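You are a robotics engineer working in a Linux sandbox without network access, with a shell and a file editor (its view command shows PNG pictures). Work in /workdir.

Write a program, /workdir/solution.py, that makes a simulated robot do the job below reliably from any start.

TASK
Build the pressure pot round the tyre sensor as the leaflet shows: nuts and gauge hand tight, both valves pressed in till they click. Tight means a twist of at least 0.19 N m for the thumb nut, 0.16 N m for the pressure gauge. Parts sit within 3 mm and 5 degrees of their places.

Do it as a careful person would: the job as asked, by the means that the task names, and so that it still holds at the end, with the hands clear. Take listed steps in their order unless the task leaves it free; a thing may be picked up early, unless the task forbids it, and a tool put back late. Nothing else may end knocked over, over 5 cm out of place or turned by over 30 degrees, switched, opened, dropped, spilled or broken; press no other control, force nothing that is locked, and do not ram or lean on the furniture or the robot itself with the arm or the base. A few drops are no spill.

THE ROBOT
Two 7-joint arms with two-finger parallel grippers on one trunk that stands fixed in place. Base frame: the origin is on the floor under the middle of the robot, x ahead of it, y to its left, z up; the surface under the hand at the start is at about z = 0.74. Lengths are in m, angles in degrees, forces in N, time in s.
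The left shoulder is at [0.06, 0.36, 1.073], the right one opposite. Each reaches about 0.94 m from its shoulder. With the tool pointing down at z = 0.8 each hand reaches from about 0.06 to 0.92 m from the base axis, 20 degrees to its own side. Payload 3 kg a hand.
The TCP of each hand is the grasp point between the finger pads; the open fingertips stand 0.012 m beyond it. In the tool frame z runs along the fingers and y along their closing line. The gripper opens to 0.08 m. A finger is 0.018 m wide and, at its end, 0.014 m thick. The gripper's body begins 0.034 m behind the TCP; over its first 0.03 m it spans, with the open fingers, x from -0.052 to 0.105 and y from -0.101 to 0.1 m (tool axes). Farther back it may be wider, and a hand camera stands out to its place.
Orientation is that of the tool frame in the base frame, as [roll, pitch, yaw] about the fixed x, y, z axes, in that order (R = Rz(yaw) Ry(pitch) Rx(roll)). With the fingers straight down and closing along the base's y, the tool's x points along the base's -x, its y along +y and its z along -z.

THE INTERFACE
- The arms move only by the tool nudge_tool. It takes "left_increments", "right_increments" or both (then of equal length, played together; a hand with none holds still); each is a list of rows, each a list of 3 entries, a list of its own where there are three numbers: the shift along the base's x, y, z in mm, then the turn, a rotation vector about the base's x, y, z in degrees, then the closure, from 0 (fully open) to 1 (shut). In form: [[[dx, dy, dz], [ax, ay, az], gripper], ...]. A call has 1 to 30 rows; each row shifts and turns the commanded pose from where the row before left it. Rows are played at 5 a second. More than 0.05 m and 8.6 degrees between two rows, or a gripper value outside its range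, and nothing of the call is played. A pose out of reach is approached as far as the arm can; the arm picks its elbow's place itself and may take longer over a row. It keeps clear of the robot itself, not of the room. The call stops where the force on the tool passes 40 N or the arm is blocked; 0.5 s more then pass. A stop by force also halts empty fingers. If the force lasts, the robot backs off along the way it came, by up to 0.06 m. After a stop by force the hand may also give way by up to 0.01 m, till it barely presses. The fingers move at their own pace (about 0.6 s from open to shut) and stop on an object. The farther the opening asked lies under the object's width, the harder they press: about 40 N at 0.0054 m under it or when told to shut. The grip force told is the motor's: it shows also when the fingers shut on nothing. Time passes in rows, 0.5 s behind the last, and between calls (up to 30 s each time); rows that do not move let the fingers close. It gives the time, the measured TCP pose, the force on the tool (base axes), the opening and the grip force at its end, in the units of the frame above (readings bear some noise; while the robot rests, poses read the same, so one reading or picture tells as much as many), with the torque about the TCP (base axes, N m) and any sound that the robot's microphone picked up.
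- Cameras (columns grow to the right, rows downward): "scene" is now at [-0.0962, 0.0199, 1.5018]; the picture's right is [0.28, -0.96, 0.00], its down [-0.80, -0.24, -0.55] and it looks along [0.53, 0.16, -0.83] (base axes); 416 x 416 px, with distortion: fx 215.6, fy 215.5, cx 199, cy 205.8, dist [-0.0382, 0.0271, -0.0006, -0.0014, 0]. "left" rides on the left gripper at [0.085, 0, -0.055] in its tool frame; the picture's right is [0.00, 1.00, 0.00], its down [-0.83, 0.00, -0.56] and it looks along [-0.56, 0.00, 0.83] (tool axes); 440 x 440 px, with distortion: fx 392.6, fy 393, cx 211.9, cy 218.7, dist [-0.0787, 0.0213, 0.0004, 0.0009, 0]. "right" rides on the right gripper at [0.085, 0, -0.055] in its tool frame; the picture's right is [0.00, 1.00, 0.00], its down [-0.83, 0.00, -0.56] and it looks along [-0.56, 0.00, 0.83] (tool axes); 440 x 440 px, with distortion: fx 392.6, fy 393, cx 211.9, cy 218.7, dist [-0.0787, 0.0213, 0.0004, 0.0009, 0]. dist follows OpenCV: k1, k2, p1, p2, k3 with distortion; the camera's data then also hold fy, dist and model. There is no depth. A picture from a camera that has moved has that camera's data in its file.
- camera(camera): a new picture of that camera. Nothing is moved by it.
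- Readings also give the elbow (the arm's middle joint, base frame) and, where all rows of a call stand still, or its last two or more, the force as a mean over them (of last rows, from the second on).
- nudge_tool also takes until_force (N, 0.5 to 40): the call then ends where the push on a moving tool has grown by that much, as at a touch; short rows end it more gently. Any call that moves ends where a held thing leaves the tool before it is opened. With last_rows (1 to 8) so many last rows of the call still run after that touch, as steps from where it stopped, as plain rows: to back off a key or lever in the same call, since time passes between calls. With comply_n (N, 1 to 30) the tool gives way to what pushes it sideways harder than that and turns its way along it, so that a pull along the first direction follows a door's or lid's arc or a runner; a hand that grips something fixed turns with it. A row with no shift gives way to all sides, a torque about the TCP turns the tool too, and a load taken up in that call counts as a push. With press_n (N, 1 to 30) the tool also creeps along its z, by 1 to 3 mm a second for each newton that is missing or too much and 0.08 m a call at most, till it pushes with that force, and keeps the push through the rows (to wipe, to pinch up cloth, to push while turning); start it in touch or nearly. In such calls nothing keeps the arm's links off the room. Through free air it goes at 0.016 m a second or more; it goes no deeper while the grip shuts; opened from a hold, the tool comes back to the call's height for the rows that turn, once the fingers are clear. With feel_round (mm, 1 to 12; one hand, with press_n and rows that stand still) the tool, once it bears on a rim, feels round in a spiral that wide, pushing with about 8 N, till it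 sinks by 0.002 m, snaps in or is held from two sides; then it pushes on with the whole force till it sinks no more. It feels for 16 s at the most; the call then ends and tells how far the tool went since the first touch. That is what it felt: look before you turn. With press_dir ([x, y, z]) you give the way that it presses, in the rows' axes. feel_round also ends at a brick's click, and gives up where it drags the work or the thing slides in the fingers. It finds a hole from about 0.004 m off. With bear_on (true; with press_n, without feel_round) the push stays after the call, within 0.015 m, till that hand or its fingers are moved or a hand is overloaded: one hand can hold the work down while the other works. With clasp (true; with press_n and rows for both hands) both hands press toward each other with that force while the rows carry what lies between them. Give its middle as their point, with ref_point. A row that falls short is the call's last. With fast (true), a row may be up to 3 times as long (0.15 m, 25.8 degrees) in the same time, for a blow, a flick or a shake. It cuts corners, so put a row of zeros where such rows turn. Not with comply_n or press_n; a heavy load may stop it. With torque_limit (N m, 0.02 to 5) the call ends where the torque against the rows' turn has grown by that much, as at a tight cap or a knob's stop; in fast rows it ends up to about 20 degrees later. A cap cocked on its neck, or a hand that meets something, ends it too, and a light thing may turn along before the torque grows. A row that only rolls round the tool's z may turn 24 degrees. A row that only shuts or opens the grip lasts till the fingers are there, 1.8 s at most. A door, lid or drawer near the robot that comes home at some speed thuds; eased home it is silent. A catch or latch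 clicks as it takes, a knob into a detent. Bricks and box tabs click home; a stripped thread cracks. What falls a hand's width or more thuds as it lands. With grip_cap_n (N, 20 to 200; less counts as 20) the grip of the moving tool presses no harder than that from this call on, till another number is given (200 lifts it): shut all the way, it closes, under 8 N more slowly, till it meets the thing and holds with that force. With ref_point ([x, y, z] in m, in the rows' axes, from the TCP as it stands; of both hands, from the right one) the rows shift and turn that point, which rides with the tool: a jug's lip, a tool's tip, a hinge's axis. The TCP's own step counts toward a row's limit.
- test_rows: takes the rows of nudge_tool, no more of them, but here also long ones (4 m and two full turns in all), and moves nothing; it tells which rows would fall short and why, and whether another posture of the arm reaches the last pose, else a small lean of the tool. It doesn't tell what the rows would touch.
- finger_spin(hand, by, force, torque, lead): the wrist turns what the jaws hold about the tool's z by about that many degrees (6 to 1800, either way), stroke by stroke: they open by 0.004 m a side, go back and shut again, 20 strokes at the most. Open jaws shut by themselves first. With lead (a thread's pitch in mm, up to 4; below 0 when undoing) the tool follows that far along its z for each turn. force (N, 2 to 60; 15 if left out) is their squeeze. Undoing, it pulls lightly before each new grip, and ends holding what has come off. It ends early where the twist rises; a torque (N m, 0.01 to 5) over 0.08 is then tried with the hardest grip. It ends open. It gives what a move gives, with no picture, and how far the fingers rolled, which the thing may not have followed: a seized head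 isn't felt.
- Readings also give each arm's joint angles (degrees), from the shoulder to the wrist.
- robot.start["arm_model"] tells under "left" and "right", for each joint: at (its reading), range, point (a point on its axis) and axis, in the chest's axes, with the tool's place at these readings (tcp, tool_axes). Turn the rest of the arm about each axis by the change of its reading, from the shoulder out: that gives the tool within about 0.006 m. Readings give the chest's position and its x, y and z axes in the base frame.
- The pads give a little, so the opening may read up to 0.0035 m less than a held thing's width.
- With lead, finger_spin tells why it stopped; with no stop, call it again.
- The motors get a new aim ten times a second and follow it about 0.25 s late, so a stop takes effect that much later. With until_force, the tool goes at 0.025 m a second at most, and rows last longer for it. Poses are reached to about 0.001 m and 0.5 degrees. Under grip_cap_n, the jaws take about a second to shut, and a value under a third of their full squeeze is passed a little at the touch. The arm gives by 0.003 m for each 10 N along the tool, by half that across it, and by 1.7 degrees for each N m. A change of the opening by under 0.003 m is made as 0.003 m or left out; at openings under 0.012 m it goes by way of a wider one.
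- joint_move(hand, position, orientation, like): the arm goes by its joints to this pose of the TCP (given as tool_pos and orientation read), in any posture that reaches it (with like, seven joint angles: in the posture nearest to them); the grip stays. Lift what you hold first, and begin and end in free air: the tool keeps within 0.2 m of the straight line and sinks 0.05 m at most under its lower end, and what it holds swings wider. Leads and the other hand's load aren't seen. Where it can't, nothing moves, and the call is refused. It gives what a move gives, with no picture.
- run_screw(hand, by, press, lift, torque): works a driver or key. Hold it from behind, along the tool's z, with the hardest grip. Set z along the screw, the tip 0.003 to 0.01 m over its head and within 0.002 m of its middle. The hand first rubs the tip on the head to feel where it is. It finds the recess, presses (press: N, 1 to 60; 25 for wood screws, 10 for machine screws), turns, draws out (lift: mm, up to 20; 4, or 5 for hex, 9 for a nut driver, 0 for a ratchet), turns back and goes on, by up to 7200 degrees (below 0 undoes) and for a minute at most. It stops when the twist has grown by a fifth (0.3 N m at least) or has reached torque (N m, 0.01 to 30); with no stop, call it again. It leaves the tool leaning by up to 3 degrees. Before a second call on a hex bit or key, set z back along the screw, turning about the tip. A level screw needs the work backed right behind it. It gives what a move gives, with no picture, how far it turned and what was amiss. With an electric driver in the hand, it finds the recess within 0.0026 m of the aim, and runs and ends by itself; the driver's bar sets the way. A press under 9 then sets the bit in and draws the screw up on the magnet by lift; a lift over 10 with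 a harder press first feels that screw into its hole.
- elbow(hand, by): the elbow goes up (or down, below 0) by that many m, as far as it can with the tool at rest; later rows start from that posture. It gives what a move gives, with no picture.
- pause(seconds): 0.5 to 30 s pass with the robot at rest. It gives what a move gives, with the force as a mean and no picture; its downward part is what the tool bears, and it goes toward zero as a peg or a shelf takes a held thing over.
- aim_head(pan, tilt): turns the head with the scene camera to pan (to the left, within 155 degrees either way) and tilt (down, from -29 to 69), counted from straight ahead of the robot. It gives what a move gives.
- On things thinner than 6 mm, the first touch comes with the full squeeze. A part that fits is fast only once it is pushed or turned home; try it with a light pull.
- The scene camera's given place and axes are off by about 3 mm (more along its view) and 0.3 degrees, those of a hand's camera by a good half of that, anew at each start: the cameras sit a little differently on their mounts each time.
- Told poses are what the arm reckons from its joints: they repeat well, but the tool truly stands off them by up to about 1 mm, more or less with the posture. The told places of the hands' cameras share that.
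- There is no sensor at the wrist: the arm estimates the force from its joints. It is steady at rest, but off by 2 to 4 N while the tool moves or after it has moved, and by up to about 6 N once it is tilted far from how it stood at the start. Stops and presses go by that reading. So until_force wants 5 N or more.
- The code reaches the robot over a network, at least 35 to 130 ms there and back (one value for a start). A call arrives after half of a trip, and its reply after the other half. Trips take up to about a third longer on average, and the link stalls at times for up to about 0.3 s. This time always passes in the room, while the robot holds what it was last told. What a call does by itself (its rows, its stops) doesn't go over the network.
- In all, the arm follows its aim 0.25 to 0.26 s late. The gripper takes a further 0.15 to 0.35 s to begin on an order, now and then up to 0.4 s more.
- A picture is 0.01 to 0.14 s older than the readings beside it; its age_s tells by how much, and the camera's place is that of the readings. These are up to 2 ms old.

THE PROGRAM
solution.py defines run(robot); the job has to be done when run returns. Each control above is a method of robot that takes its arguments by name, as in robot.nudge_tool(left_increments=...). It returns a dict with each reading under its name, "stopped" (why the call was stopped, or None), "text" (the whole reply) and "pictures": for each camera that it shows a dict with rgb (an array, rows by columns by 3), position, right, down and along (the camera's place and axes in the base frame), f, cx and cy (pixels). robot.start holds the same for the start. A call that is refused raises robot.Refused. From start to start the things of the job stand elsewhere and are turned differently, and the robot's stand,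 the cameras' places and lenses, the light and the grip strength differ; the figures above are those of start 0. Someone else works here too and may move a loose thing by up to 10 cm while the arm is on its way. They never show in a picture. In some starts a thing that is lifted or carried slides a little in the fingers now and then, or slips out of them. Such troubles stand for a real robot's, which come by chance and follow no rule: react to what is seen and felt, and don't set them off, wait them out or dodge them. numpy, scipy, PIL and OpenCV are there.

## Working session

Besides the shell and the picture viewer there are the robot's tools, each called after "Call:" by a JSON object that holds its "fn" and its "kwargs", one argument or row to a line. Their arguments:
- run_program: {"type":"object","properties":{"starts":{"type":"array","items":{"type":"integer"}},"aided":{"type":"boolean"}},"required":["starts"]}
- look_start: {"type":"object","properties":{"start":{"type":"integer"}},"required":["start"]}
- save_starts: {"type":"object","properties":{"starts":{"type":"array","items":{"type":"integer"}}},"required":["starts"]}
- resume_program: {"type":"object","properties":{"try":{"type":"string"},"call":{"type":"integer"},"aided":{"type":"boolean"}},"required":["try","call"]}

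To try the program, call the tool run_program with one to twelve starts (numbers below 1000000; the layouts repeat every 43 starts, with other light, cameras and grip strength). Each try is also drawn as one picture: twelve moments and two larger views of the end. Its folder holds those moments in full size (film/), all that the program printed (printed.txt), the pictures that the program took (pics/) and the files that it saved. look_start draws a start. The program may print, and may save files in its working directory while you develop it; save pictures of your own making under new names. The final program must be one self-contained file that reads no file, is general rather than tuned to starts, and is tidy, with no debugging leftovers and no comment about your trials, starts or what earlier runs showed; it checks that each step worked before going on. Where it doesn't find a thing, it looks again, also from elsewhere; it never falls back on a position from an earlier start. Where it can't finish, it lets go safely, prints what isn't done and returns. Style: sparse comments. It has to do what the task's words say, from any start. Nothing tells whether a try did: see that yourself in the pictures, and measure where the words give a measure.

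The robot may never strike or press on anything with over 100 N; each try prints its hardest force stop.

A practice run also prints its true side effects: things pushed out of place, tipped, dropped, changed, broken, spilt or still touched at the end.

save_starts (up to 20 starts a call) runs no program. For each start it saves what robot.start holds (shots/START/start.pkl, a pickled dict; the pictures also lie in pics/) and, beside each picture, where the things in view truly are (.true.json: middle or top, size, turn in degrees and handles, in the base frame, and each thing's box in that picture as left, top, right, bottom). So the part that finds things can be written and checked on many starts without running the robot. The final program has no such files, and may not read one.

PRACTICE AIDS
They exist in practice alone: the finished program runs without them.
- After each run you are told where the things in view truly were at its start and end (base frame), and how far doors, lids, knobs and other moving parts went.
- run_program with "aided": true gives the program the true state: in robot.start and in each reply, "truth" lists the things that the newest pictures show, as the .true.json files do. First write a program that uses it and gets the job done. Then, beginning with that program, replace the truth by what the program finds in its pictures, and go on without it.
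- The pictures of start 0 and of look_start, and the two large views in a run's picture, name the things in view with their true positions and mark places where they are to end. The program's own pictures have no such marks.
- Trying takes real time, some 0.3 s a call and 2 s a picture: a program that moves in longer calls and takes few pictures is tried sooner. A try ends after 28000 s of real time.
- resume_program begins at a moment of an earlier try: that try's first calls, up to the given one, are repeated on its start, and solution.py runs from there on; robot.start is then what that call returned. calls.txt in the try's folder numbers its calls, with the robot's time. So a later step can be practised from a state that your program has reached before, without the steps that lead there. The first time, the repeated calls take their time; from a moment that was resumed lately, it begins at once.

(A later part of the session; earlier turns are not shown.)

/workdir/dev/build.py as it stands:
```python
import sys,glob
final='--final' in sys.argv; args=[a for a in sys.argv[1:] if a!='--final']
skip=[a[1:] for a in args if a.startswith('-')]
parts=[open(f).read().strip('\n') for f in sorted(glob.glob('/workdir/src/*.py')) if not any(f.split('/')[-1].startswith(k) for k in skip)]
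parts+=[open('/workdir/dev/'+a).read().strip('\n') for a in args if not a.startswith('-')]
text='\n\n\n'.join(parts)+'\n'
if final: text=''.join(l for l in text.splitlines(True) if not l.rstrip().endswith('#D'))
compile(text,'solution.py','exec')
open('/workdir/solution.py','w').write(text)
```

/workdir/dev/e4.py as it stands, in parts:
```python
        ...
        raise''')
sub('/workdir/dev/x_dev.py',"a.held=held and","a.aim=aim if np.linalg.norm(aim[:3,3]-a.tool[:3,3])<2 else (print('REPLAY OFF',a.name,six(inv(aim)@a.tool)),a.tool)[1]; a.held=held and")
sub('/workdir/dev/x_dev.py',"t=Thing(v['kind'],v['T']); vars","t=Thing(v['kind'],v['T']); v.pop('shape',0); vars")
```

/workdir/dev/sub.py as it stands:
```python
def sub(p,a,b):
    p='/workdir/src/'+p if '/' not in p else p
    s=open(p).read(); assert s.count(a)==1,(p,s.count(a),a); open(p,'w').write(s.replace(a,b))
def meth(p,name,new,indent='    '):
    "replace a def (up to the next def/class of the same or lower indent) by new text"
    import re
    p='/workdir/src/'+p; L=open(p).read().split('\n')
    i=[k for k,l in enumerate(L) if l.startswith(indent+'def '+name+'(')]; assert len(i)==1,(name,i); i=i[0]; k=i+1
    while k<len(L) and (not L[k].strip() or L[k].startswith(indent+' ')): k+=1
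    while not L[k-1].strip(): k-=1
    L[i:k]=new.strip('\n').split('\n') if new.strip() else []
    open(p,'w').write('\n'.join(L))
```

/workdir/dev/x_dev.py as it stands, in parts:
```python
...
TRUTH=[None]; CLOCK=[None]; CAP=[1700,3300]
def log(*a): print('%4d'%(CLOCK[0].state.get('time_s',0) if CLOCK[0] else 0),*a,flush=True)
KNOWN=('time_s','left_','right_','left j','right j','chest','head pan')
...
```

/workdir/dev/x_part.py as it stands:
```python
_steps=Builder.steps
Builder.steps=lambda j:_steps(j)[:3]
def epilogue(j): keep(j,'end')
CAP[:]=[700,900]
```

Call:
{"fn": "run_program", "kwargs": {
  "starts": [3,4,6,7,10,13,24,25,30,31,9,16],
  "aided": true
}}

```text
start 3: the program crashed; ended at 51 s after 26 calls; force stops 0; side effects: none; picture: runs/036_start3/film.png
truly, at the start (base frame, m): pot base middle [0.615, 0.188, 0.804], turned 85.0 degrees; sealed tyre sensor middle [0.493, 0.359, 0.764], turned -77.0 degrees; rubber seal middle [0.7, 0.507, 0.761], turned -90.0 degrees; pot tube middle [0.694, 0.362, 0.778], turned -90.0 degrees; rubber seal middle [0.55, 0.508, 0.761], turned -90.0 degrees; pot lid middle [0.699, -0.013, 0.773], turned -90.0 degrees; thick washer middle [0.576, 0.028, 0.76], turned -90.0 degrees; thick washer middle [0.576, -0.027, 0.76], turned -90.0 degrees; thick washer middle [0.576, -0.082, 0.76], turned -90.0 degrees; thumb nut middle [0.434, 0.058, 0.752], turned 90.0 degrees; thumb nut middle [0.746, 0.098, 0.758], turned 137.0 degrees; thumb nut middle [0.594, -0.191, 0.758], turned -89.0 degrees; pressure gauge middle [0.705, -0.153, 0.776], turned -90.0 degrees; filler valve middle [0.455, -0.162, 0.76], turned -10.0 degrees; safety valve middle [0.572, -0.292, 0.749], turned 157.0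 degrees; beige parts board middle [0.613, 0.178, 0.753], turned -90.0 degrees
truly, at the end (base frame, m): pot base middle [0.615, 0.188, 0.804], turned 85.0 degrees; sealed tyre sensor middle [0.493, 0.359, 0.764], turned -77.0 degrees; rubber seal middle [0.7, 0.507, 0.761], turned -90.0 degrees; pot tube middle [0.694, 0.362, 0.778], turned -90.0 degrees; rubber seal middle [0.55, 0.508, 0.761], turned -90.0 degrees; pot lid middle [0.699, -0.013, 0.773], turned -90.0 degrees; thick washer middle [0.576, 0.028, 0.76], turned -90.0 degrees; thumb nut middle [0.434, 0.058, 0.752], turned 90.0 degrees; thumb nut middle [0.746, 0.098, 0.758], turned 137.0 degrees; thumb nut middle [0.594, -0.191, 0.758], turned -89.0 degrees; pressure gauge middle [0.705, -0.153, 0.776], turned -90.0 degrees; filler valve middle [0.455, -0.162, 0.76], turned -10.0 degrees; safety valve middle [0.572, -0.292, 0.749], turned 157.0 degrees
  26 leaflet 1.0 [844.5, 156.3, 740.0, -0.0, 0.0, -6.1] [841.5, 156.3, 0.0, 0.0, 0.0, -6.9]
  46 measure base 0.86 0.8 [606.1, 189.7, 749.6, 0.1, -0.0, 175.2]
  46 versus 
  46 STEP 0 safety valve
Not done: safety valve, filler valve, sensor.
Traceback (most recent call last):
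  File "solution.py", line 2023, in run
    job.build()
    ~~~~~~~~~^^
  File "solution.py", line 1957, in build
    keep(self, "step")  #D
    ~~~~^^^^^^^^^^^^^^
  File "solution.py", line 2044, in keep
    pickle.dump(out,open(name+'.pkl','wb'))
    ~~~~~~~~~~~^^^^^^^^^^^^^^^^^^^^^^^^^^^^
AttributeError: Can't get local object 'Robot.__getattr__.<locals>.call'

start 4: the program crashed; ended at 54 s after 26 calls; force stops 0; side effects: none; picture: runs/036_start4/film.png
truly, at the start (base frame, m): pot base middle [0.664, 0.038, 0.804], turned -104.0 degrees; sealed tyre sensor middle [0.532, 0.223, 0.764], turned -157.0 degrees; rubber seal middle [0.747, 0.351, 0.761], turned -90.0 degrees; pot tube middle [0.743, 0.206, 0.778], turned -90.0 degrees; rubber seal middle [0.597, 0.349, 0.761], turned -90.0 degrees; pot lid middle [0.755, -0.169, 0.773], turned -90.0 degrees; thick washer middle [0.631, -0.13, 0.76], turned -90.0 degrees; thick washer middle [0.632, -0.185, 0.76], turned -90.0 degrees; thick washer middle [0.632, -0.24, 0.76], turned -90.0 degrees; thumb nut middle [0.487, -0.1, 0.752], turned 89.0 degrees; thumb nut middle [0.51, -0.353, 0.758], turned 131.0 degrees; pressure gauge middle [0.763, -0.309, 0.776], turned -90.0 degrees; filler valve middle [0.666, -0.26, 0.76], turned 106.0 degrees; safety valve middle [0.617, -0.338, 0.76], turned 97.0 degrees; beige parts board middle [0.665, 0.02, 0.753], turned -90.0 degrees
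truly, at the end (base frame, m): pot base middle [0.664, 0.038, 0.804], turned -104.0 degrees; sealed tyre sensor middle [0.532, 0.223, 0.764], turned -157.0 degrees; rubber seal middle [0.747, 0.351, 0.761], turned -90.0 degrees; pot tube middle [0.743, 0.206, 0.778], turned -90.0 degrees; rubber seal middle [0.597, 0.349, 0.761], turned -90.0 degrees; pot lid middle [0.755, -0.169, 0.773], turned -90.0 degrees; thick washer middle [0.631, -0.13, 0.76], turned -90.0 degrees; thick washer middle [0.632, -0.185, 0.76], turned -90.0 degrees; thick washer middle [0.632, -0.24, 0.76], turned -90.0 degrees; thumb nut middle [0.51, -0.353, 0.758], turned 131.0 degrees; pressure gauge middle [0.763, -0.309, 0.776], turned -90.0 degrees; filler valve middle [0.666, -0.26, 0.76], turned 106.0 degrees; safety valve middle [0.617, -0.338, 0.76], turned 97.0 degrees
  27 leaflet 1.0 [908.0, -37.7, 740.0, -0.0, 0.0, 7.5] [902.0, -35.7, 0.0, 0.0, 0.0, 7.3]
  48 measure base 0.83 0.78 [672.2, 35.1, 749.8, -0.3, 0.1, -13.7]
  48 versus 
  48 STEP 0 safety valve
Not done: safety valve, filler valve, sensor.
Traceback (most recent call last):
  File "solution.py", line 2023, in run
    job.build()
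    ~~~~~~~~~^^
  File "solution.py", line 1957, in build
    keep(self, "step")  #D
    ~~~~^^^^^^^^^^^^^^
  File "solution.py", line 2044, in keep
    pickle.dump(out,open(name+'.pkl','wb'))
    ~~~~~~~~~~~^^^^^^^^^^^^^^^^^^^^^^^^^^^^
AttributeError: Can't get local object 'Robot.__getattr__.<locals>.call'

start 6: the program crashed; ended at 50 s after 26 calls; force stops 0; side effects: none; picture: runs/036_start6/film.png
truly, at the start (base frame, m): pot base middle [0.514, 0.152, 0.804], turned 98.0 degrees; sealed tyre sensor middle [0.564, 0.311, 0.764], turned -16.0 degrees; rubber seal middle [0.691, 0.48, 0.761], turned -90.0 degrees; pot tube middle [0.706, 0.227, 0.778], turned 112.0 degrees; rubber seal middle [0.541, 0.48, 0.761], turned -90.0 degrees; pot lid middle [0.691, -0.04, 0.773], turned -90.0 degrees; thick washer middle [0.568, 0.0, 0.76], turned -90.0 degrees; thick washer middle [0.568, -0.055, 0.76], turned -90.0 degrees; thick washer middle [0.567, -0.11, 0.76], turned -90.0 degrees; thumb nut middle [0.454, -0.077, 0.758], turned -128.0 degrees; thumb nut middle [0.51, -0.241, 0.758], turned 12.0 degrees; thumb nut middle [0.694, 0.13, 0.758], turned 173.0 degrees; pressure gauge middle [0.697, -0.181, 0.776], turned -90.0 degrees; filler valve middle [0.453, -0.192, 0.76], turned 79.0 degrees; safety valve middle [0.523, -0.081, 0.76], turned -173.0 degrees; beige parts board middle [0.604, 0.15, 0.753], turned -90.0 degrees
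truly, at the end (base frame, m): pot base middle [0.514, 0.152, 0.804], turned 98.0 degrees; sealed tyre sensor middle [0.564, 0.311, 0.764], turned -16.0 degrees; rubber seal middle [0.691, 0.48, 0.761], turned -90.0 degrees; pot tube middle [0.706, 0.227, 0.778], turned 112.0 degrees; rubber seal middle [0.541, 0.48, 0.761], turned -90.0 degrees; pot lid middle [0.691, -0.04, 0.773], turned -90.0 degrees; thumb nut middle [0.454, -0.077, 0.758], turned -128.0 degrees; thumb nut middle [0.51, -0.241, 0.758], turned 12.0 degrees; thumb nut middle [0.694, 0.13, 0.758], turned 173.0 degrees; pressure gauge middle [0.697, -0.181, 0.776], turned -90.0 degrees; filler valve middle [0.453, -0.192, 0.76], turned 79.0 degrees; safety valve middle [0.523, -0.081, 0.76], turned -173.0 degrees
  29 leaflet 1.0 [860.4, 120.1, 740.0, -0.0, 0.0, 8.5] [854.4, 115.1, 0.0, 0.0, 0.0, 7.3]
  46 measure base 0.84 0.84 [505.5, 150.3, 751.0, -0.1, 0.0, -172.0]
  46 versus 
  46 STEP 0 safety valve
Not done: safety valve, filler valve, sensor.
Traceback (most recent call last):
  File "solution.py", line 2023, in run
    job.build()
    ~~~~~~~~~^^
  File "solution.py", line 1957, in build
    keep(self, "step")  #D
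    ~~~~^^^^^^^^^^^^^^
  File "solution.py", line 2044, in keep
    pickle.dump(out,open(name+'.pkl','wb'))
    ~~~~~~~~~~~^^^^^^^^^^^^^^^^^^^^^^^^^^^^
AttributeError: Can't get local object 'Robot.__getattr__.<locals>.call'

start 7: the program crashed; ended at 53 s after 26 calls; force stops 0; side effects: none; picture: runs/036_start7/film.png
truly, at the start (base frame, m): pot base middle [0.661, 0.057, 0.804], turned -89.0 degrees; sealed tyre sensor middle [0.602, 0.222, 0.764], turned -171.0 degrees; rubber seal middle [0.794, 0.361, 0.761], turned -89.0 degrees; pot tube middle [0.792, 0.216, 0.778], turned -89.0 degrees; rubber seal middle [0.644, 0.359, 0.761], turned -89.0 degrees; pot lid middle [0.806, -0.159, 0.773], turned -89.0 degrees; thick washer middle [0.682, -0.121, 0.76], turned -89.0 degrees; thick washer middle [0.683, -0.176, 0.76], turned -89.0 degrees; thick washer middle [0.684, -0.231, 0.76], turned -89.0 degrees; thumb nut middle [0.65, -0.368, 0.758], turned -137.0 degrees; thumb nut middle [0.576, -0.186, 0.758], turned -75.0 degrees; thumb nut middle [0.675, -0.323, 0.758], turned 93.0 degrees; pressure gauge middle [0.752, -0.298, 0.771], turned 92.0 degrees; filler valve middle [0.582, -0.122, 0.76], turned 106.0 degrees; safety valve middle [0.567, -0.303, 0.76], turned 40.0 degrees; beige parts board middle [0.715, 0.03, 0.753], turned -89.0 degrees
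truly, at the end (base frame, m): pot base middle [0.661, 0.057, 0.804], turned -89.0 degrees; sealed tyre sensor middle [0.602, 0.222, 0.764], turned -171.0 degrees; rubber seal middle [0.794, 0.361, 0.761], turned -89.0 degrees; pot tube middle [0.792, 0.216, 0.778], turned -89.0 degrees; rubber seal middle [0.644, 0.359, 0.761], turned -89.0 degrees; pot lid middle [0.806, -0.159, 0.773], turned -89.0 degrees; thick washer middle [0.682, -0.121, 0.76], turned -89.0 degrees; thick washer middle [0.683, -0.176, 0.76], turned -89.0 degrees; thick washer middle [0.684, -0.231, 0.76], turned -89.0 degrees; thumb nut middle [0.65, -0.368, 0.758], turned -137.0 degrees; thumb nut middle [0.576, -0.186, 0.758], turned -75.0 degrees; thumb nut middle [0.675, -0.323, 0.758], turned 93.0 degrees; pressure gauge middle [0.752, -0.298, 0.771], turned 92.0 degrees; safety valve middle [0.567, -0.303, 0.76], turned 40.0 degrees
  30 leaflet 1.0 [934.5, 46.9, 740.0, 0.0, 0.0, 7.5] [926.5, 44.9, 0.0, 0.0, 0.0, 4.7]
  48 measure base 0.83 0.64 [670.2, 56.5, 750.4, -0.3, 0.2, 0.8]
  48 versus 
  48 STEP 0 safety valve
Not done: safety valve, filler valve, sensor.
Traceback (most recent call last):
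  File "solution.py", line 2023, in run
    job.build()
    ~~~~~~~~~^^
  File "solution.py", line 1957, in build
    keep(self, "step")  #D
    ~~~~^^^^^^^^^^^^^^
  File "solution.py", line 2044, in keep
    pickle.dump(out,open(name+'.pkl','wb'))
    ~~~~~~~~~~~^^^^^^^^^^^^^^^^^^^^^^^^^^^^
AttributeError: Can't get local object 'Robot.__getattr__.<locals>.call'

start 10: the program crashed; ended at 53 s after 26 calls; force stops 0; side effects: none; picture: runs/036_start10/film.png
truly, at the start (base frame, m): pot base middle [0.52, -0.023, 0.804], turned -96.0 degrees; sealed tyre sensor middle [0.696, 0.071, 0.764], turned 67.0 degrees; rubber seal middle [0.697, 0.345, 0.761], turned -90.0 degrees; pot tube middle [0.693, 0.2, 0.778], turned -90.0 degrees; rubber seal middle [0.547, 0.344, 0.761], turned -90.0 degrees; pot lid middle [0.704, -0.175, 0.773], turned -90.0 degrees; thick washer middle [0.58, -0.136, 0.76], turned -90.0 degrees; thick washer middle [0.581, -0.191, 0.76], turned -90.0 degrees; thick washer middle [0.581, -0.246, 0.76], turned -90.0 degrees; thumb nut middle [0.441, 0.149, 0.752], turned -81.0 degrees; thumb nut middle [0.517, -0.297, 0.758], turned 35.0 degrees; pressure gauge middle [0.712, -0.315, 0.776], turned -90.0 degrees; filler valve middle [0.528, -0.338, 0.76], turned -67.0 degrees; safety valve middle [0.446, -0.334, 0.757], turned 179.0 degrees; beige parts board middle [0.614, 0.014, 0.753], turned -90.0 degrees
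truly, at the end (base frame, m): pot base middle [0.52, -0.023, 0.804], turned -96.0 degrees; sealed tyre sensor middle [0.696, 0.071, 0.764], turned 67.0 degrees; rubber seal middle [0.697, 0.345, 0.761], turned -90.0 degrees; pot tube middle [0.693, 0.2, 0.778], turned -90.0 degrees; rubber seal middle [0.547, 0.344, 0.761], turned -90.0 degrees; pot lid middle [0.704, -0.175, 0.773], turned -90.0 degrees; thick washer middle [0.58, -0.136, 0.76], turned -90.0 degrees; thick washer middle [0.581, -0.191, 0.76], turned -90.0 degrees; thick washer middle [0.581, -0.246, 0.76], turned -90.0 degrees; thumb nut middle [0.517, -0.297, 0.758], turned 35.0 degrees; thumb nut middle [0.658, -0.057, 0.758], turned 33.0 degrees; pressure gauge middle [0.712, -0.315, 0.776], turned -90.0 degrees; filler valve middle [0.528, -0.338, 0.76], turned -67.0 degrees; safety valve middle [0.446, -0.334, 0.757], turned 179.0 degrees
  28 leaflet 1.0 [842.8, -26.5, 740.0, -0.0, 0.0, -0.4] [841.8, -21.5, 0.0, 0.0, 0.0, 0.0]
  47 measure base 0.86 0.69 [528.6, -24.3, 750.1, 0.1, 0.2, -5.7]
  47 versus 
  47 STEP 0 safety valve
Not done: safety valve, filler valve, sensor.
Traceback (most recent call last):
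  File "solution.py", line 2023, in run
    job.build()
    ~~~~~~~~~^^
  File "solution.py", line 1957, in build
    keep(self, "step")  #D
    ~~~~^^^^^^^^^^^^^^
  File "solution.py", line 2044, in keep
    pickle.dump(out,open(name+'.pkl','wb'))
    ~~~~~~~~~~~^^^^^^^^^^^^^^^^^^^^^^^^^^^^
AttributeError: Can't get local object 'Robot.__getattr__.<locals>.call'

start 13: the program crashed; ended at 50 s after 26 calls; force stops 0; side effects: none; picture: runs/036_start13/film.png
truly, at the start (base frame, m): pot base middle [0.512, 0.032, 0.804], turned -95.0 degrees; sealed tyre sensor middle [0.509, 0.25, 0.764], turned 35.0 degrees; rubber seal middle [0.7, 0.37, 0.761], turned -90.0 degrees; pot tube middle [0.66, 0.208, 0.778], turned 102.0 degrees; rubber seal middle [0.55, 0.37, 0.761], turned -90.0 degrees; pot lid middle [0.703, -0.15, 0.773], turned -90.0 degrees; thick washer middle [0.58, -0.11, 0.76], turned -90.0 degrees; thick washer middle [0.58, -0.165, 0.76], turned -90.0 degrees; thick washer middle [0.58, -0.22, 0.76], turned -90.0 degrees; thumb nut middle [0.765, -0.02, 0.758], turned 108.0 degrees; thumb nut middle [0.603, -0.373, 0.752], turned -176.0 degrees; thumb nut middle [0.528, -0.369, 0.75], turned 159.0 degrees; pressure gauge middle [0.71, -0.29, 0.776], turned -90.0 degrees; filler valve middle [0.667, -0.008, 0.76], turned -101.0 degrees; safety valve middle [0.509, -0.316, 0.76], turned -169.0 degrees; beige parts board middle [0.615, 0.04, 0.753], turned -90.0 degrees
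truly, at the end (base frame, m): pot base middle [0.512, 0.032, 0.804], turned -95.0 degrees; sealed tyre sensor middle [0.509, 0.25, 0.764], turned 35.0 degrees; rubber seal middle [0.7, 0.37, 0.761], turned -90.0 degrees; pot tube middle [0.66, 0.208, 0.778], turned 102.0 degrees; rubber seal middle [0.55, 0.37, 0.761], turned -90.0 degrees; pot lid middle [0.703, -0.15, 0.773], turned -90.0 degrees; thick washer middle [0.58, -0.11, 0.76], turned -90.0 degrees; thick washer middle [0.58, -0.165, 0.76], turned -90.0 degrees; thick washer middle [0.58, -0.22, 0.76], turned -90.0 degrees; thumb nut middle [0.603, -0.373, 0.752], turned -176.0 degrees; thumb nut middle [0.528, -0.369, 0.75], turned 159.0 degrees; pressure gauge middle [0.71, -0.29, 0.776], turned -90.0 degrees; filler valve middle [0.667, -0.008, 0.76], turned -101.0 degrees; safety valve middle [0.509, -0.316, 0.76], turned -169.0 degrees
  24 leaflet 1.0 [836.3, 65.8, 740.0, -0.0, 0.0, -4.4] [832.3, 56.8, 0.0, 0.0, 0.0, -4.4]
  45 measure base 0.85 0.81 [521.7, 31.1, 749.4, -0.1, 0.0, -5.6]
  45 versus 
  45 STEP 0 safety valve
Not done: safety valve, filler valve, sensor.
Traceback (most recent call last):
  File "solution.py", line 2023, in run
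    job.build()
    ~~~~~~~~~^^
  File "solution.py", line 1957, in build
    keep(self, "step")  #D
    ~~~~^^^^^^^^^^^^^^
  File "solution.py", line 2044, in keep
    pickle.dump(out,open(name+'.pkl','wb'))
    ~~~~~~~~~~~^^^^^^^^^^^^^^^^^^^^^^^^^^^^
AttributeError: Can't get local object 'Robot.__getattr__.<locals>.call'

start 24: the program crashed; ended at 51 s after 26 calls; force stops 0; side effects: none; picture: runs/036_start24/film.png
truly, at the start (base frame, m): pot base middle [0.492, 0.162, 0.804], turned 79.0 degrees; sealed tyre sensor middle [0.509, 0.336, 0.764], turned -90.0 degrees; rubber seal middle [0.655, 0.482, 0.761], turned -90.0 degrees; pot tube middle [0.651, 0.337, 0.778], turned -90.0 degrees; rubber seal middle [0.505, 0.481, 0.761], turned -90.0 degrees; pot lid middle [0.66, -0.038, 0.773], turned -90.0 degrees; thick washer middle [0.537, 0.001, 0.76], turned -90.0 degrees; thick washer middle [0.537, -0.054, 0.76], turned -90.0 degrees; thick washer middle [0.537, -0.109, 0.76], turned -90.0 degrees; thumb nut middle [0.394, -0.018, 0.752], turned -92.0 degrees; thumb nut middle [0.662, 0.176, 0.758], turned -130.0 degrees; thumb nut middle [0.491, -0.259, 0.75], turned 33.0 degrees; pressure gauge middle [0.668, -0.178, 0.776], turned -90.0 degrees; filler valve middle [0.464, -0.165, 0.76], turned 159.0 degrees; safety valve middle [0.427, -0.228, 0.76], turned -109.0 degrees; beige parts board middle [0.571, 0.151, 0.753], turned -90.0 degrees
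truly, at the end (base frame, m): pot base middle [0.492, 0.162, 0.804], turned 79.0 degrees; sealed tyre sensor middle [0.509, 0.336, 0.764], turned -90.0 degrees; rubber seal middle [0.655, 0.482, 0.761], turned -90.0 degrees; pot tube middle [0.651, 0.337, 0.778], turned -90.0 degrees; rubber seal middle [0.505, 0.481, 0.761], turned -90.0 degrees; pot lid middle [0.66, -0.038, 0.773], turned -90.0 degrees; thumb nut middle [0.662, 0.176, 0.758], turned -130.0 degrees; thumb nut middle [0.491, -0.259, 0.75], turned 33.0 degrees; pressure gauge middle [0.668, -0.178, 0.776], turned -90.0 degrees; filler valve middle [0.464, -0.165, 0.76], turned 159.0 degrees; safety valve middle [0.427, -0.228, 0.76], turned -109.0 degrees
  29 leaflet 1.0 [789.5, 134.3, 740.0, -0.0, 0.0, 8.6] [785.5, 131.3, 0.0, 0.0, 0.0, 8.0]
  47 measure base 0.86 0.79 [480.6, 162.7, 750.3, 0.7, 0.3, 168.5]
  47 versus 
  47 STEP 0 safety valve
Not done: safety valve, filler valve, sensor.
Traceback (most recent call last):
  File "solution.py", line 2023, in run
    job.build()
    ~~~~~~~~~^^
  File "solution.py", line 1957, in build
    keep(self, "step")  #D
    ~~~~^^^^^^^^^^^^^^
  File "solution.py", line 2044, in keep
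    pickle.dump(out,open(name+'.pkl','wb'))
    ~~~~~~~~~~~^^^^^^^^^^^^^^^^^^^^^^^^^^^^
AttributeError: Can't get local object 'Robot.__getattr__.<locals>.call'

start 25: the program crashed; ended at 49 s after 26 calls; force stops 0; side effects: none; picture: runs/036_start25/film.png
truly, at the start (base frame, m): pot base middle [0.509, 0.056, 0.804], turned -11.0 degrees; sealed tyre sensor middle [0.677, 0.024, 0.764], turned 178.0 degrees; rubber seal middle [0.7, 0.37, 0.761], turned -90.0 degrees; pot tube middle [0.695, 0.225, 0.778], turned -90.0 degrees; rubber seal middle [0.55, 0.37, 0.761], turned -90.0 degrees; pot lid middle [0.703, -0.15, 0.773], turned -90.0 degrees; thick washer middle [0.58, -0.11, 0.76], turned -90.0 degrees; thick washer middle [0.58, -0.165, 0.76], turned -90.0 degrees; thick washer middle [0.58, -0.22, 0.76], turned -90.0 degrees; thumb nut middle [0.657, 0.093, 0.758], turned 112.0 degrees; thumb nut middle [0.442, -0.277, 0.752], turned -79.0 degrees; thumb nut middle [0.471, -0.353, 0.758], turned 107.0 degrees; pressure gauge middle [0.71, -0.29, 0.776], turned -90.0 degrees; filler valve middle [0.528, -0.251, 0.76], turned 117.0 degrees; safety valve middle [0.463, -0.107, 0.76], turned -151.0 degrees; beige parts board middle [0.615, 0.04, 0.753], turned -90.0 degrees
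truly, at the end (base frame, m): pot base middle [0.509, 0.056, 0.804], turned -11.0 degrees; sealed tyre sensor middle [0.677, 0.024, 0.764], turned 178.0 degrees; rubber seal middle [0.7, 0.37, 0.761], turned -90.0 degrees; pot tube middle [0.695, 0.225, 0.778], turned -90.0 degrees; rubber seal middle [0.55, 0.37, 0.761], turned -90.0 degrees; pot lid middle [0.703, -0.15, 0.773], turned -90.0 degrees; thick washer middle [0.58, -0.165, 0.76], turned -90.0 degrees; thick washer middle [0.58, -0.22, 0.76], turned -90.0 degrees; thumb nut middle [0.657, 0.093, 0.758], turned 112.0 degrees; thumb nut middle [0.442, -0.277, 0.752], turned -79.0 degrees; thumb nut middle [0.471, -0.353, 0.758], turned 107.0 degrees; pressure gauge middle [0.71, -0.29, 0.776], turned -90.0 degrees; filler valve middle [0.528, -0.251, 0.76], turned 117.0 degrees; safety valve middle [0.463, -0.107, 0.76], turned -151.0 degrees
  27 leaflet 1.0 [857.9, 27.1, 740.0, -0.0, 0.0, 10.7] [852.9, 28.1, 0.0, 0.0, 0.0, 10.1]
  44 measure base 0.85 0.83 [511.5, 65.6, 750.1, 0.0, 0.2, 79.2]
  44 versus 
  44 STEP 0 safety valve
Not done: safety valve, filler valve, sensor.
Traceback (most recent call last):
  File "solution.py", line 2023, in run
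    job.build()
    ~~~~~~~~~^^
  File "solution.py", line 1957, in build
    keep(self, "step")  #D
    ~~~~^^^^^^^^^^^^^^
  File "solution.py", line 2044, in keep
    pickle.dump(out,open(name+'.pkl','wb'))
    ~~~~~~~~~~~^^^^^^^^^^^^^^^^^^^^^^^^^^^^
AttributeError: Can't get local object 'Robot.__getattr__.<locals>.call'

start 30: the program crashed; ended at 50 s after 26 calls; force stops 0; side effects: none; picture: runs/036_start30/film.png
truly, at the start (base frame, m): pot base middle [0.564, 0.061, 0.804], turned -13.0 degrees; sealed tyre sensor middle [0.752, 0.043, 0.764], turned -134.0 degrees; rubber seal middle [0.753, 0.375, 0.761], turned -91.0 degrees; pot tube middle [0.763, 0.182, 0.778], turned 126.0 degrees; rubber seal middle [0.603, 0.377, 0.761], turned -91.0 degrees; pot lid middle [0.749, -0.145, 0.773], turned -91.0 degrees; thick washer middle [0.626, -0.103, 0.76], turned -91.0 degrees; thick washer middle [0.625, -0.158, 0.76], turned -91.0 degrees; thick washer middle [0.625, -0.213, 0.76], turned -91.0 degrees; thumb nut middle [0.771, -0.039, 0.758], turned 90.0 degrees; thumb nut middle [0.511, -0.106, 0.758], turned 51.0 degrees; thumb nut middle [0.556, -0.25, 0.758], turned 78.0 degrees; pressure gauge middle [0.753, -0.285, 0.776], turned -91.0 degrees; filler valve middle [0.494, -0.218, 0.76], turned -76.0 degrees; safety valve middle [0.672, -0.348, 0.76], turned -106.0 degrees; beige parts board middle [0.663, 0.046, 0.753], turned -91.0 degrees
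truly, at the end (base frame, m): pot base middle [0.564, 0.061, 0.804], turned -13.0 degrees; sealed tyre sensor middle [0.752, 0.043, 0.764], turned -134.0 degrees; rubber seal middle [0.753, 0.375, 0.761], turned -91.0 degrees; pot tube middle [0.763, 0.182, 0.778], turned 126.0 degrees; rubber seal middle [0.603, 0.377, 0.761], turned -91.0 degrees; pot lid middle [0.749, -0.145, 0.773], turned -91.0 degrees; thick washer middle [0.625, -0.158, 0.76], turned -91.0 degrees; thick washer middle [0.625, -0.213, 0.76], turned -91.0 degrees; thumb nut middle [0.771, -0.039, 0.758], turned 90.0 degrees; thumb nut middle [0.511, -0.106, 0.758], turned 51.0 degrees; thumb nut middle [0.556, -0.25, 0.758], turned 78.0 degrees; pressure gauge middle [0.753, -0.285, 0.776], turned -91.0 degrees; filler valve middle [0.494, -0.218, 0.76], turned -76.0 degrees; safety valve middle [0.672, -0.348, 0.76], turned -106.0 degrees
  27 leaflet 1.0 [898.5, 0.4, 740.0, -0.0, 0.0, 2.4] [894.5, -6.6, 0.0, 0.0, 0.0, 1.6]
  45 measure base 0.69 0.78 [565.1, 69.1, 751.2, 0.2, 0.1, 77.3]
  45 versus 
  45 STEP 0 safety valve
Not done: safety valve, filler valve, sensor.
Traceback (most recent call last):
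  File "solution.py", line 2023, in run
    job.build()
    ~~~~~~~~~^^
  File "solution.py", line 1957, in build
    keep(self, "step")  #D
    ~~~~^^^^^^^^^^^^^^
  File "solution.py", line 2044, in keep
    pickle.dump(out,open(name+'.pkl','wb'))
    ~~~~~~~~~~~^^^^^^^^^^^^^^^^^^^^^^^^^^^^
AttributeError: Can't get local object 'Robot.__getattr__.<locals>.call'

start 31: the program crashed; ended at 48 s after 26 calls; force stops 0; side effects: none; picture: runs/036_start31/film.png
truly, at the start (base frame, m): pot base middle [0.42, 0.07, 0.804], turned 177.0 degrees; sealed tyre sensor middle [0.476, 0.263, 0.764], turned 110.0 degrees; rubber seal middle [0.6, 0.42, 0.761], turned -90.0 degrees; pot tube middle [0.621, 0.198, 0.778], turned 2.0 degrees; rubber seal middle [0.45, 0.42, 0.761], turned -90.0 degrees; pot lid middle [0.603, -0.1, 0.773], turned -90.0 degrees; thumb nut middle [0.374, -0.186, 0.758], turned 38.0 degrees; thumb nut middle [0.475, -0.296, 0.758], turned 24.0 degrees; thumb nut middle [0.336, -0.262, 0.752], turned -90.0 degrees; pressure gauge middle [0.61, -0.24, 0.776], turned -90.0 degrees; filler valve middle [0.575, 0.031, 0.76], turned 179.0 degrees; safety valve middle [0.526, -0.261, 0.76], turned -41.0 degrees; beige parts board middle [0.515, 0.09, 0.753], turned -90.0 degrees; pressure pot leaflet middle [0.811, 0.084, 0.873], turned -93.0 degrees
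truly, at the end (base frame, m): pot base middle [0.42, 0.07, 0.804], turned 177.0 degrees; sealed tyre sensor middle [0.476, 0.263, 0.764], turned 110.0 degrees; rubber seal middle [0.6, 0.42, 0.761], turned -90.0 degrees; pot tube middle [0.621, 0.198, 0.778], turned 2.0 degrees; rubber seal middle [0.45, 0.42, 0.761], turned -90.0 degrees; pot lid middle [0.603, -0.1, 0.773], turned -90.0 degrees; thick washer middle [0.48, -0.06, 0.76], turned -90.0 degrees; thumb nut middle [0.374, -0.186, 0.758], turned 38.0 degrees; thumb nut middle [0.475, -0.296, 0.758], turned 24.0 degrees; thumb nut middle [0.336, -0.262, 0.752], turned -90.0 degrees; pressure gauge middle [0.61, -0.24, 0.776], turned -90.0 degrees; filler valve middle [0.575, 0.031, 0.76], turned 179.0 degrees; safety valve middle [0.526, -0.261, 0.76], turned -41.0 degrees
  23 leaflet 1.0 [720.6, 77.6, 740.0, -0.0, 0.0, 1.3] [714.6, 79.6, 0.0, 0.0, 0.0, -2.5]
  43 measure base 0.85 0.78 [417.4, 60.1, 750.0, -0.4, -0.0, -93.2]
  43 versus 
  43 STEP 0 safety valve
Not done: safety valve, filler valve, sensor.
Traceback (most recent call last):
  File "solution.py", line 2023, in run
    job.build()
    ~~~~~~~~~^^
  File "solution.py", line 1957, in build
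    keep(self, "step")  #D
    ~~~~^^^^^^^^^^^^^^
  File "solution.py", line 2044, in keep
    pickle.dump(out,open(name+'.pkl','wb'))
    ~~~~~~~~~~~^^^^^^^^^^^^^^^^^^^^^^^^^^^^
AttributeError: Can't get local object 'Robot.__getattr__.<locals>.call'

start 9: the program crashed; ended at 44 s after 26 calls; force stops 0; side effects: none; picture: runs/036_start9/film.png
truly, at the start (base frame, m): pot base middle [0.552, 0.133, 0.804], turned -90.0 degrees; sealed tyre sensor middle [0.503, 0.327, 0.764], turned 44.0 degrees; rubber seal middle [0.645, 0.463, 0.761], turned -90.0 degrees; pot tube middle [0.641, 0.318, 0.778], turned -90.0 degrees; rubber seal middle [0.495, 0.462, 0.761], turned -90.0 degrees; pot lid middle [0.65, -0.057, 0.773], turned -90.0 degrees; thumb nut middle [0.427, 0.051, 0.758], turned 109.0 degrees; thumb nut middle [0.405, 0.147, 0.758], turned -125.0 degrees; thumb nut middle [0.441, -0.061, 0.758], turned -19.0 degrees; pressure gauge middle [0.657, -0.197, 0.776], turned -90.0 degrees; filler valve middle [0.426, -0.262, 0.76], turned -164.0 degrees; safety valve middle [0.77, 0.06, 0.749], turned -178.0 degrees; beige parts board middle [0.561, 0.133, 0.753], turned -90.0 degrees; pressure pot leaflet middle [0.891, 0.081, 0.873], turned -97.0 degrees
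truly, at the end (base frame, m): pot base middle [0.552, 0.133, 0.804], turned -90.0 degrees; sealed tyre sensor middle [0.503, 0.327, 0.764], turned 44.0 degrees; rubber seal middle [0.645, 0.463, 0.761], turned -90.0 degrees; pot tube middle [0.641, 0.318, 0.778], turned -90.0 degrees; rubber seal middle [0.495, 0.462, 0.761], turned -90.0 degrees; pot lid middle [0.65, -0.057, 0.773], turned -90.0 degrees; thick washer middle [0.527, -0.017, 0.76], turned -90.0 degrees; thumb nut middle [0.427, 0.051, 0.758], turned 109.0 degrees; thumb nut middle [0.405, 0.147, 0.758], turned -125.0 degrees; thumb nut middle [0.441, -0.061, 0.758], turned -19.0 degrees; pressure gauge middle [0.657, -0.197, 0.776], turned -90.0 degrees; filler valve middle [0.426, -0.262, 0.76], turned -164.0 degrees; safety valve middle [0.77, 0.06, 0.749], turned -178.0 degrees
  23 leaflet 1.0 [799.2, 90.2, 740.0, -0.0, 0.0, -6.5] [796.2, 87.2, 0.0, 0.0, 0.0, -6.9]
  40 measure base 0.81 0.81 [560.7, 133.0, 750.1, 0.1, 0.1, 0.2]
  40 versus 
  40 STEP 0 safety valve
Not done: safety valve, filler valve, sensor.
Traceback (most recent call last):
  File "solution.py", line 2023, in run
    job.build()
    ~~~~~~~~~^^
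  File "solution.py", line 1957, in build
    keep(self, "step")  #D
    ~~~~^^^^^^^^^^^^^^
  File "solution.py", line 2044, in keep
    pickle.dump(out,open(name+'.pkl','wb'))
    ~~~~~~~~~~~^^^^^^^^^^^^^^^^^^^^^^^^^^^^
AttributeError: Can't get local object 'Robot.__getattr__.<locals>.call'

start 16: the program crashed; ended at 50 s after 26 calls; force stops 0; side effects: none; picture: runs/036_start16/film.png
truly, at the start (base frame, m): pot base middle [0.558, 0.143, 0.804], turned -90.0 degrees; sealed tyre sensor middle [0.462, 0.35, 0.764], turned -137.0 degrees; rubber seal middle [0.651, 0.473, 0.761], turned -90.0 degrees; pot tube middle [0.647, 0.328, 0.778], turned -90.0 degrees; rubber seal middle [0.501, 0.473, 0.761], turned -90.0 degrees; pot lid middle [0.656, -0.047, 0.773], turned -90.0 degrees; thick washer middle [0.533, -0.007, 0.76], turned -90.0 degrees; thick washer middle [0.533, -0.062, 0.76], turned -90.0 degrees; thick washer middle [0.533, -0.117, 0.76], turned -90.0 degrees; thumb nut middle [0.392, -0.145, 0.752], turned -98.0 degrees; thumb nut middle [0.392, 0.214, 0.75], turned 91.0 degrees; thumb nut middle [0.405, -0.015, 0.758], turned -145.0 degrees; pressure gauge middle [0.663, -0.187, 0.776], turned -90.0 degrees; filler valve middle [0.486, -0.211, 0.76], turned -31.0 degrees; safety valve middle [0.395, 0.096, 0.756], turned -171.0 degrees; beige parts board middle [0.567, 0.143, 0.753], turned -90.0 degrees
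truly, at the end (base frame, m): pot base middle [0.558, 0.143, 0.804], turned -90.0 degrees; sealed tyre sensor middle [0.462, 0.35, 0.764], turned -137.0 degrees; rubber seal middle [0.651, 0.473, 0.761], turned -90.0 degrees; pot tube middle [0.647, 0.328, 0.778], turned -90.0 degrees; rubber seal middle [0.501, 0.473, 0.761], turned -90.0 degrees; pot lid middle [0.656, -0.047, 0.773], turned -90.0 degrees; thick washer middle [0.533, -0.007, 0.76], turned -90.0 degrees; thumb nut middle [0.392, -0.145, 0.752], turned -98.0 degrees; thumb nut middle [0.392, 0.214, 0.75], turned 91.0 degrees; thumb nut middle [0.405, -0.015, 0.758], turned -145.0 degrees; pressure gauge middle [0.663, -0.187, 0.776], turned -90.0 degrees; filler valve middle [0.486, -0.211, 0.76], turned -31.0 degrees; safety valve middle [0.395, 0.096, 0.756], turned -171.0 degrees
  28 leaflet 1.0 [801.7, 106.9, 740.0, 0.0, -0.0, -0.5] [796.7, 106.9, 0.0, 0.0, 0.0, -0.5]
  45 measure base 0.84 0.8 [567.7, 143.4, 750.1, 0.0, -0.2, 0.1]
  45 versus 
  45 STEP 0 safety valve
Not done: safety valve, filler valve, sensor.
Traceback (most recent call last):
  File "solution.py", line 2023, in run
    job.build()
    ~~~~~~~~~^^
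  File "solution.py", line 1957, in build
    keep(self, "step")  #D
    ~~~~^^^^^^^^^^^^^^
  File "solution.py", line 2044, in keep
    pickle.dump(out,open(name+'.pkl','wb'))
    ~~~~~~~~~~~^^^^^^^^^^^^^^^^^^^^^^^^^^^^
AttributeError: Can't get local object 'Robot.__getattr__.<locals>.call'
```

```bash
cd /workdir/dev; python3 - <<'EOF'
from sub import *
sub('/workdir/dev/x_dev.py',"def log(*a): print('%4d'%(CLOCK[0].state.get('time_s',0) if CLOCK[0] else 0),*a,flush=True)","""import builtins
def log(*a):
    if os.environ.get('OFFLINE') or not os.path.exists('solution.py') or os.getcwd()=='/workdir': return builtins.print(*a)
    with open('log.txt','a') as f: builtins.print('%4d'%(CLOCK[0].state.get('time_s',0) if CLOCK[0] else 0),*a,file=f)
def print(*a,**k): builtins.print(int(CLOCK[0].state.get('time_s',0)) if CLOCK[0] else 0,*a); os.path.exists('log.txt') and log('>>',*a)""")
EOF
sed -i 's/^def log(\*a):$/def log(*a):/' x_dev.py; python3 build.py x_dev.py x_part.py x_end.py; tail -3 ../solution.py; ls ../runs/036_start3; rm -rf ../runs/036_*; grep -n "printed" *.py; df -h /workdir | tail -1
```

```text
run=taped(run)
calls.txt
film
film.png
k00_step.pkl
pics
printed.txt
solution.py
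/dev/vda        252G  3.8G   78G   5% /
```

Call:
{"fn": "run_program", "kwargs": {
  "starts": [3,6,24,31],
  "aided": true
}}

```text
start 3: the program ran to its end; ended at 846 s after 376 calls; force stops 1, the hardest at 40 N; side effects: none; picture: runs/037_start3/film.png
truly, at the start (base frame, m): pot base middle [0.615, 0.188, 0.804], turned 85.0 degrees; sealed tyre sensor middle [0.493, 0.359, 0.764], turned -77.0 degrees; rubber seal middle [0.7, 0.507, 0.761], turned -90.0 degrees; pot tube middle [0.694, 0.362, 0.778], turned -90.0 degrees; rubber seal middle [0.55, 0.508, 0.761], turned -90.0 degrees; pot lid middle [0.699, -0.013, 0.773], turned -90.0 degrees; thick washer middle [0.576, 0.028, 0.76], turned -90.0 degrees; thick washer middle [0.576, -0.027, 0.76], turned -90.0 degrees; thick washer middle [0.576, -0.082, 0.76], turned -90.0 degrees; thumb nut middle [0.434, 0.058, 0.752], turned 90.0 degrees; thumb nut middle [0.746, 0.098, 0.758], turned 137.0 degrees; thumb nut middle [0.594, -0.191, 0.758], turned -89.0 degrees; pressure gauge middle [0.705, -0.153, 0.776], turned -90.0 degrees; filler valve middle [0.455, -0.162, 0.76], turned -10.0 degrees; safety valve middle [0.572, -0.292, 0.749], turned 157.0 degrees; beige parts board middle [0.613, 0.178, 0.753], turned -90.0 degrees
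truly, at the end (base frame, m): pot base middle [0.615, 0.188, 0.804], turned 85.0 degrees; sealed tyre sensor middle [0.593, 0.189, 0.79], turned 85.0 degrees; rubber seal middle [0.7, 0.507, 0.761], turned -90.0 degrees; pot tube middle [0.694, 0.362, 0.778], turned -90.0 degrees; rubber seal middle [0.55, 0.508, 0.761], turned -90.0 degrees; pot lid middle [0.699, -0.013, 0.773], turned -90.0 degrees; thumb nut middle [0.434, 0.058, 0.752], turned 90.0 degrees; thumb nut middle [0.746, 0.098, 0.758], turned 137.0 degrees; thumb nut middle [0.594, -0.191, 0.758], turned -89.0 degrees; pressure gauge middle [0.705, -0.153, 0.776], turned -90.0 degrees; filler valve middle [0.679, 0.127, 0.793], turned -117.0 degrees; safety valve middle [0.688, 0.237, 0.788], turned 23.0 degrees
630 filler valve: the filler valve could not be picked up
846 The pot is built.

start 6: the program ran to its end; ended at 388 s after 192 calls; force stops 0; side effects: none; picture: runs/037_start6/film.png
truly, at the start (base frame, m): pot base middle [0.514, 0.152, 0.804], turned 98.0 degrees; sealed tyre sensor middle [0.564, 0.311, 0.764], turned -16.0 degrees; rubber seal middle [0.691, 0.48, 0.761], turned -90.0 degrees; pot tube middle [0.706, 0.227, 0.778], turned 112.0 degrees; rubber seal middle [0.541, 0.48, 0.761], turned -90.0 degrees; pot lid middle [0.691, -0.04, 0.773], turned -90.0 degrees; thick washer middle [0.568, 0.0, 0.76], turned -90.0 degrees; thick washer middle [0.568, -0.055, 0.76], turned -90.0 degrees; thick washer middle [0.567, -0.11, 0.76], turned -90.0 degrees; thumb nut middle [0.454, -0.077, 0.758], turned -128.0 degrees; thumb nut middle [0.51, -0.241, 0.758], turned 12.0 degrees; thumb nut middle [0.694, 0.13, 0.758], turned 173.0 degrees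; pressure gauge middle [0.697, -0.181, 0.776], turned -90.0 degrees; filler valve middle [0.453, -0.192, 0.76], turned 79.0 degrees; safety valve middle [0.523, -0.081, 0.76], turned -173.0 degrees; beige parts board middle [0.604, 0.15, 0.753], turned -90.0 degrees
truly, at the end (base frame, m): pot base middle [0.515, 0.152, 0.804], turned 98.0 degrees; sealed tyre sensor middle [0.493, 0.148, 0.79], turned 98.0 degrees; rubber seal middle [0.691, 0.48, 0.761], turned -90.0 degrees; pot tube middle [0.706, 0.227, 0.778], turned 112.0 degrees; rubber seal middle [0.541, 0.48, 0.761], turned -90.0 degrees; pot lid middle [0.691, -0.04, 0.773], turned -90.0 degrees; thick washer middle [0.568, 0.0, 0.76], turned -90.0 degrees; thumb nut middle [0.454, -0.077, 0.758], turned -128.0 degrees; thumb nut middle [0.51, -0.241, 0.758], turned 12.0 degrees; thumb nut middle [0.694, 0.13, 0.758], turned 173.0 degrees; pressure gauge middle [0.697, -0.181, 0.776], turned -90.0 degrees; filler valve middle [0.59, 0.107, 0.793], turned -133.0 degrees; safety valve middle [0.575, 0.216, 0.788], turned 118.0 degrees
387 The pot is built.

start 24: the program ran to its end; ended at 337 s after 180 calls; force stops 0; side effects: none; picture: runs/037_start24/film.png
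truly, at the start (base frame, m): pot base middle [0.492, 0.162, 0.804], turned 79.0 degrees; sealed tyre sensor middle [0.509, 0.336, 0.764], turned -90.0 degrees; rubber seal middle [0.655, 0.482, 0.761], turned -90.0 degrees; pot tube middle [0.651, 0.337, 0.778], turned -90.0 degrees; rubber seal middle [0.505, 0.481, 0.761], turned -90.0 degrees; pot lid middle [0.66, -0.038, 0.773], turned -90.0 degrees; thick washer middle [0.537, 0.001, 0.76], turned -90.0 degrees; thick washer middle [0.537, -0.054, 0.76], turned -90.0 degrees; thick washer middle [0.537, -0.109, 0.76], turned -90.0 degrees; thumb nut middle [0.394, -0.018, 0.752], turned -92.0 degrees; thumb nut middle [0.662, 0.176, 0.758], turned -130.0 degrees; thumb nut middle [0.491, -0.259, 0.75], turned 33.0 degrees; pressure gauge middle [0.668, -0.178, 0.776], turned -90.0 degrees; filler valve middle [0.464, -0.165, 0.76], turned 159.0 degrees; safety valve middle [0.427, -0.228, 0.76], turned -109.0 degrees; beige parts board middle [0.571, 0.151, 0.753], turned -90.0 degrees
truly, at the end (base frame, m): pot base middle [0.492, 0.162, 0.804], turned 78.0 degrees; sealed tyre sensor middle [0.47, 0.166, 0.79], turned 79.0 degrees; rubber seal middle [0.655, 0.482, 0.761], turned -90.0 degrees; pot tube middle [0.651, 0.337, 0.778], turned -90.0 degrees; rubber seal middle [0.505, 0.481, 0.761], turned -90.0 degrees; pot lid middle [0.66, -0.038, 0.773], turned -90.0 degrees; thick washer middle [0.537, 0.001, 0.76], turned -90.0 degrees; thumb nut middle [0.394, -0.018, 0.752], turned -92.0 degrees; thumb nut middle [0.492, -0.259, 0.75], turned 31.0 degrees; pressure gauge middle [0.668, -0.178, 0.776], turned -90.0 degrees; filler valve middle [0.548, 0.094, 0.793], turned -61.0 degrees; safety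 valve middle [0.57, 0.202, 0.788], turned -45.0 degrees
337 The pot is built.

start 31: the program ran to its end; ended at 664 s after 375 calls; force stops 0; side effects: none; picture: runs/037_start31/film.png
truly, at the start (base frame, m): pot base middle [0.42, 0.07, 0.804], turned 177.0 degrees; sealed tyre sensor middle [0.476, 0.263, 0.764], turned 110.0 degrees; rubber seal middle [0.6, 0.42, 0.761], turned -90.0 degrees; pot tube middle [0.621, 0.198, 0.778], turned 2.0 degrees; rubber seal middle [0.45, 0.42, 0.761], turned -90.0 degrees; pot lid middle [0.603, -0.1, 0.773], turned -90.0 degrees; thumb nut middle [0.374, -0.186, 0.758], turned 38.0 degrees; thumb nut middle [0.475, -0.296, 0.758], turned 24.0 degrees; thumb nut middle [0.336, -0.262, 0.752], turned -90.0 degrees; pressure gauge middle [0.61, -0.24, 0.776], turned -90.0 degrees; filler valve middle [0.575, 0.031, 0.76], turned 179.0 degrees; safety valve middle [0.526, -0.261, 0.76], turned -41.0 degrees; beige parts board middle [0.515, 0.09, 0.753], turned -90.0 degrees; pressure pot leaflet middle [0.811, 0.084, 0.873], turned -93.0 degrees
truly, at the end (base frame, m): pot base middle [0.419, 0.071, 0.804], turned 177.0 degrees; sealed tyre sensor middle [0.476, 0.263, 0.764], turned 110.0 degrees; rubber seal middle [0.599, 0.42, 0.761], turned -90.0 degrees; pot tube middle [0.621, 0.198, 0.778], turned 2.0 degrees; rubber seal middle [0.45, 0.42, 0.761], turned -90.0 degrees; pot lid middle [0.603, -0.1, 0.773], turned -90.0 degrees; thumb nut middle [0.374, -0.186, 0.758], turned 38.0 degrees; thumb nut middle [0.475, -0.296, 0.758], turned 24.0 degrees; thumb nut middle [0.336, -0.262, 0.752], turned -90.0 degrees; pressure gauge middle [0.609, -0.24, 0.776], turned -90.0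 degrees; filler valve middle [0.574, 0.031, 0.76], turned 179.0 degrees; safety valve middle [0.367, 0.142, 0.793], turned -176.0 degrees
162 safety valve: the safety valve does not go into its socket
204 safety valve: the safety valve does not stand in its socket
364 safety valve: the right hand did not get there: None
463 safety valve: the safety valve is nowhere to be seen
561 safety valve: the safety valve is nowhere to be seen
661 safety valve: the safety valve is nowhere to be seen
661 Stopped: the safety valve could not be fitted.
664 Not done: safety valve, filler valve, sensor.
```

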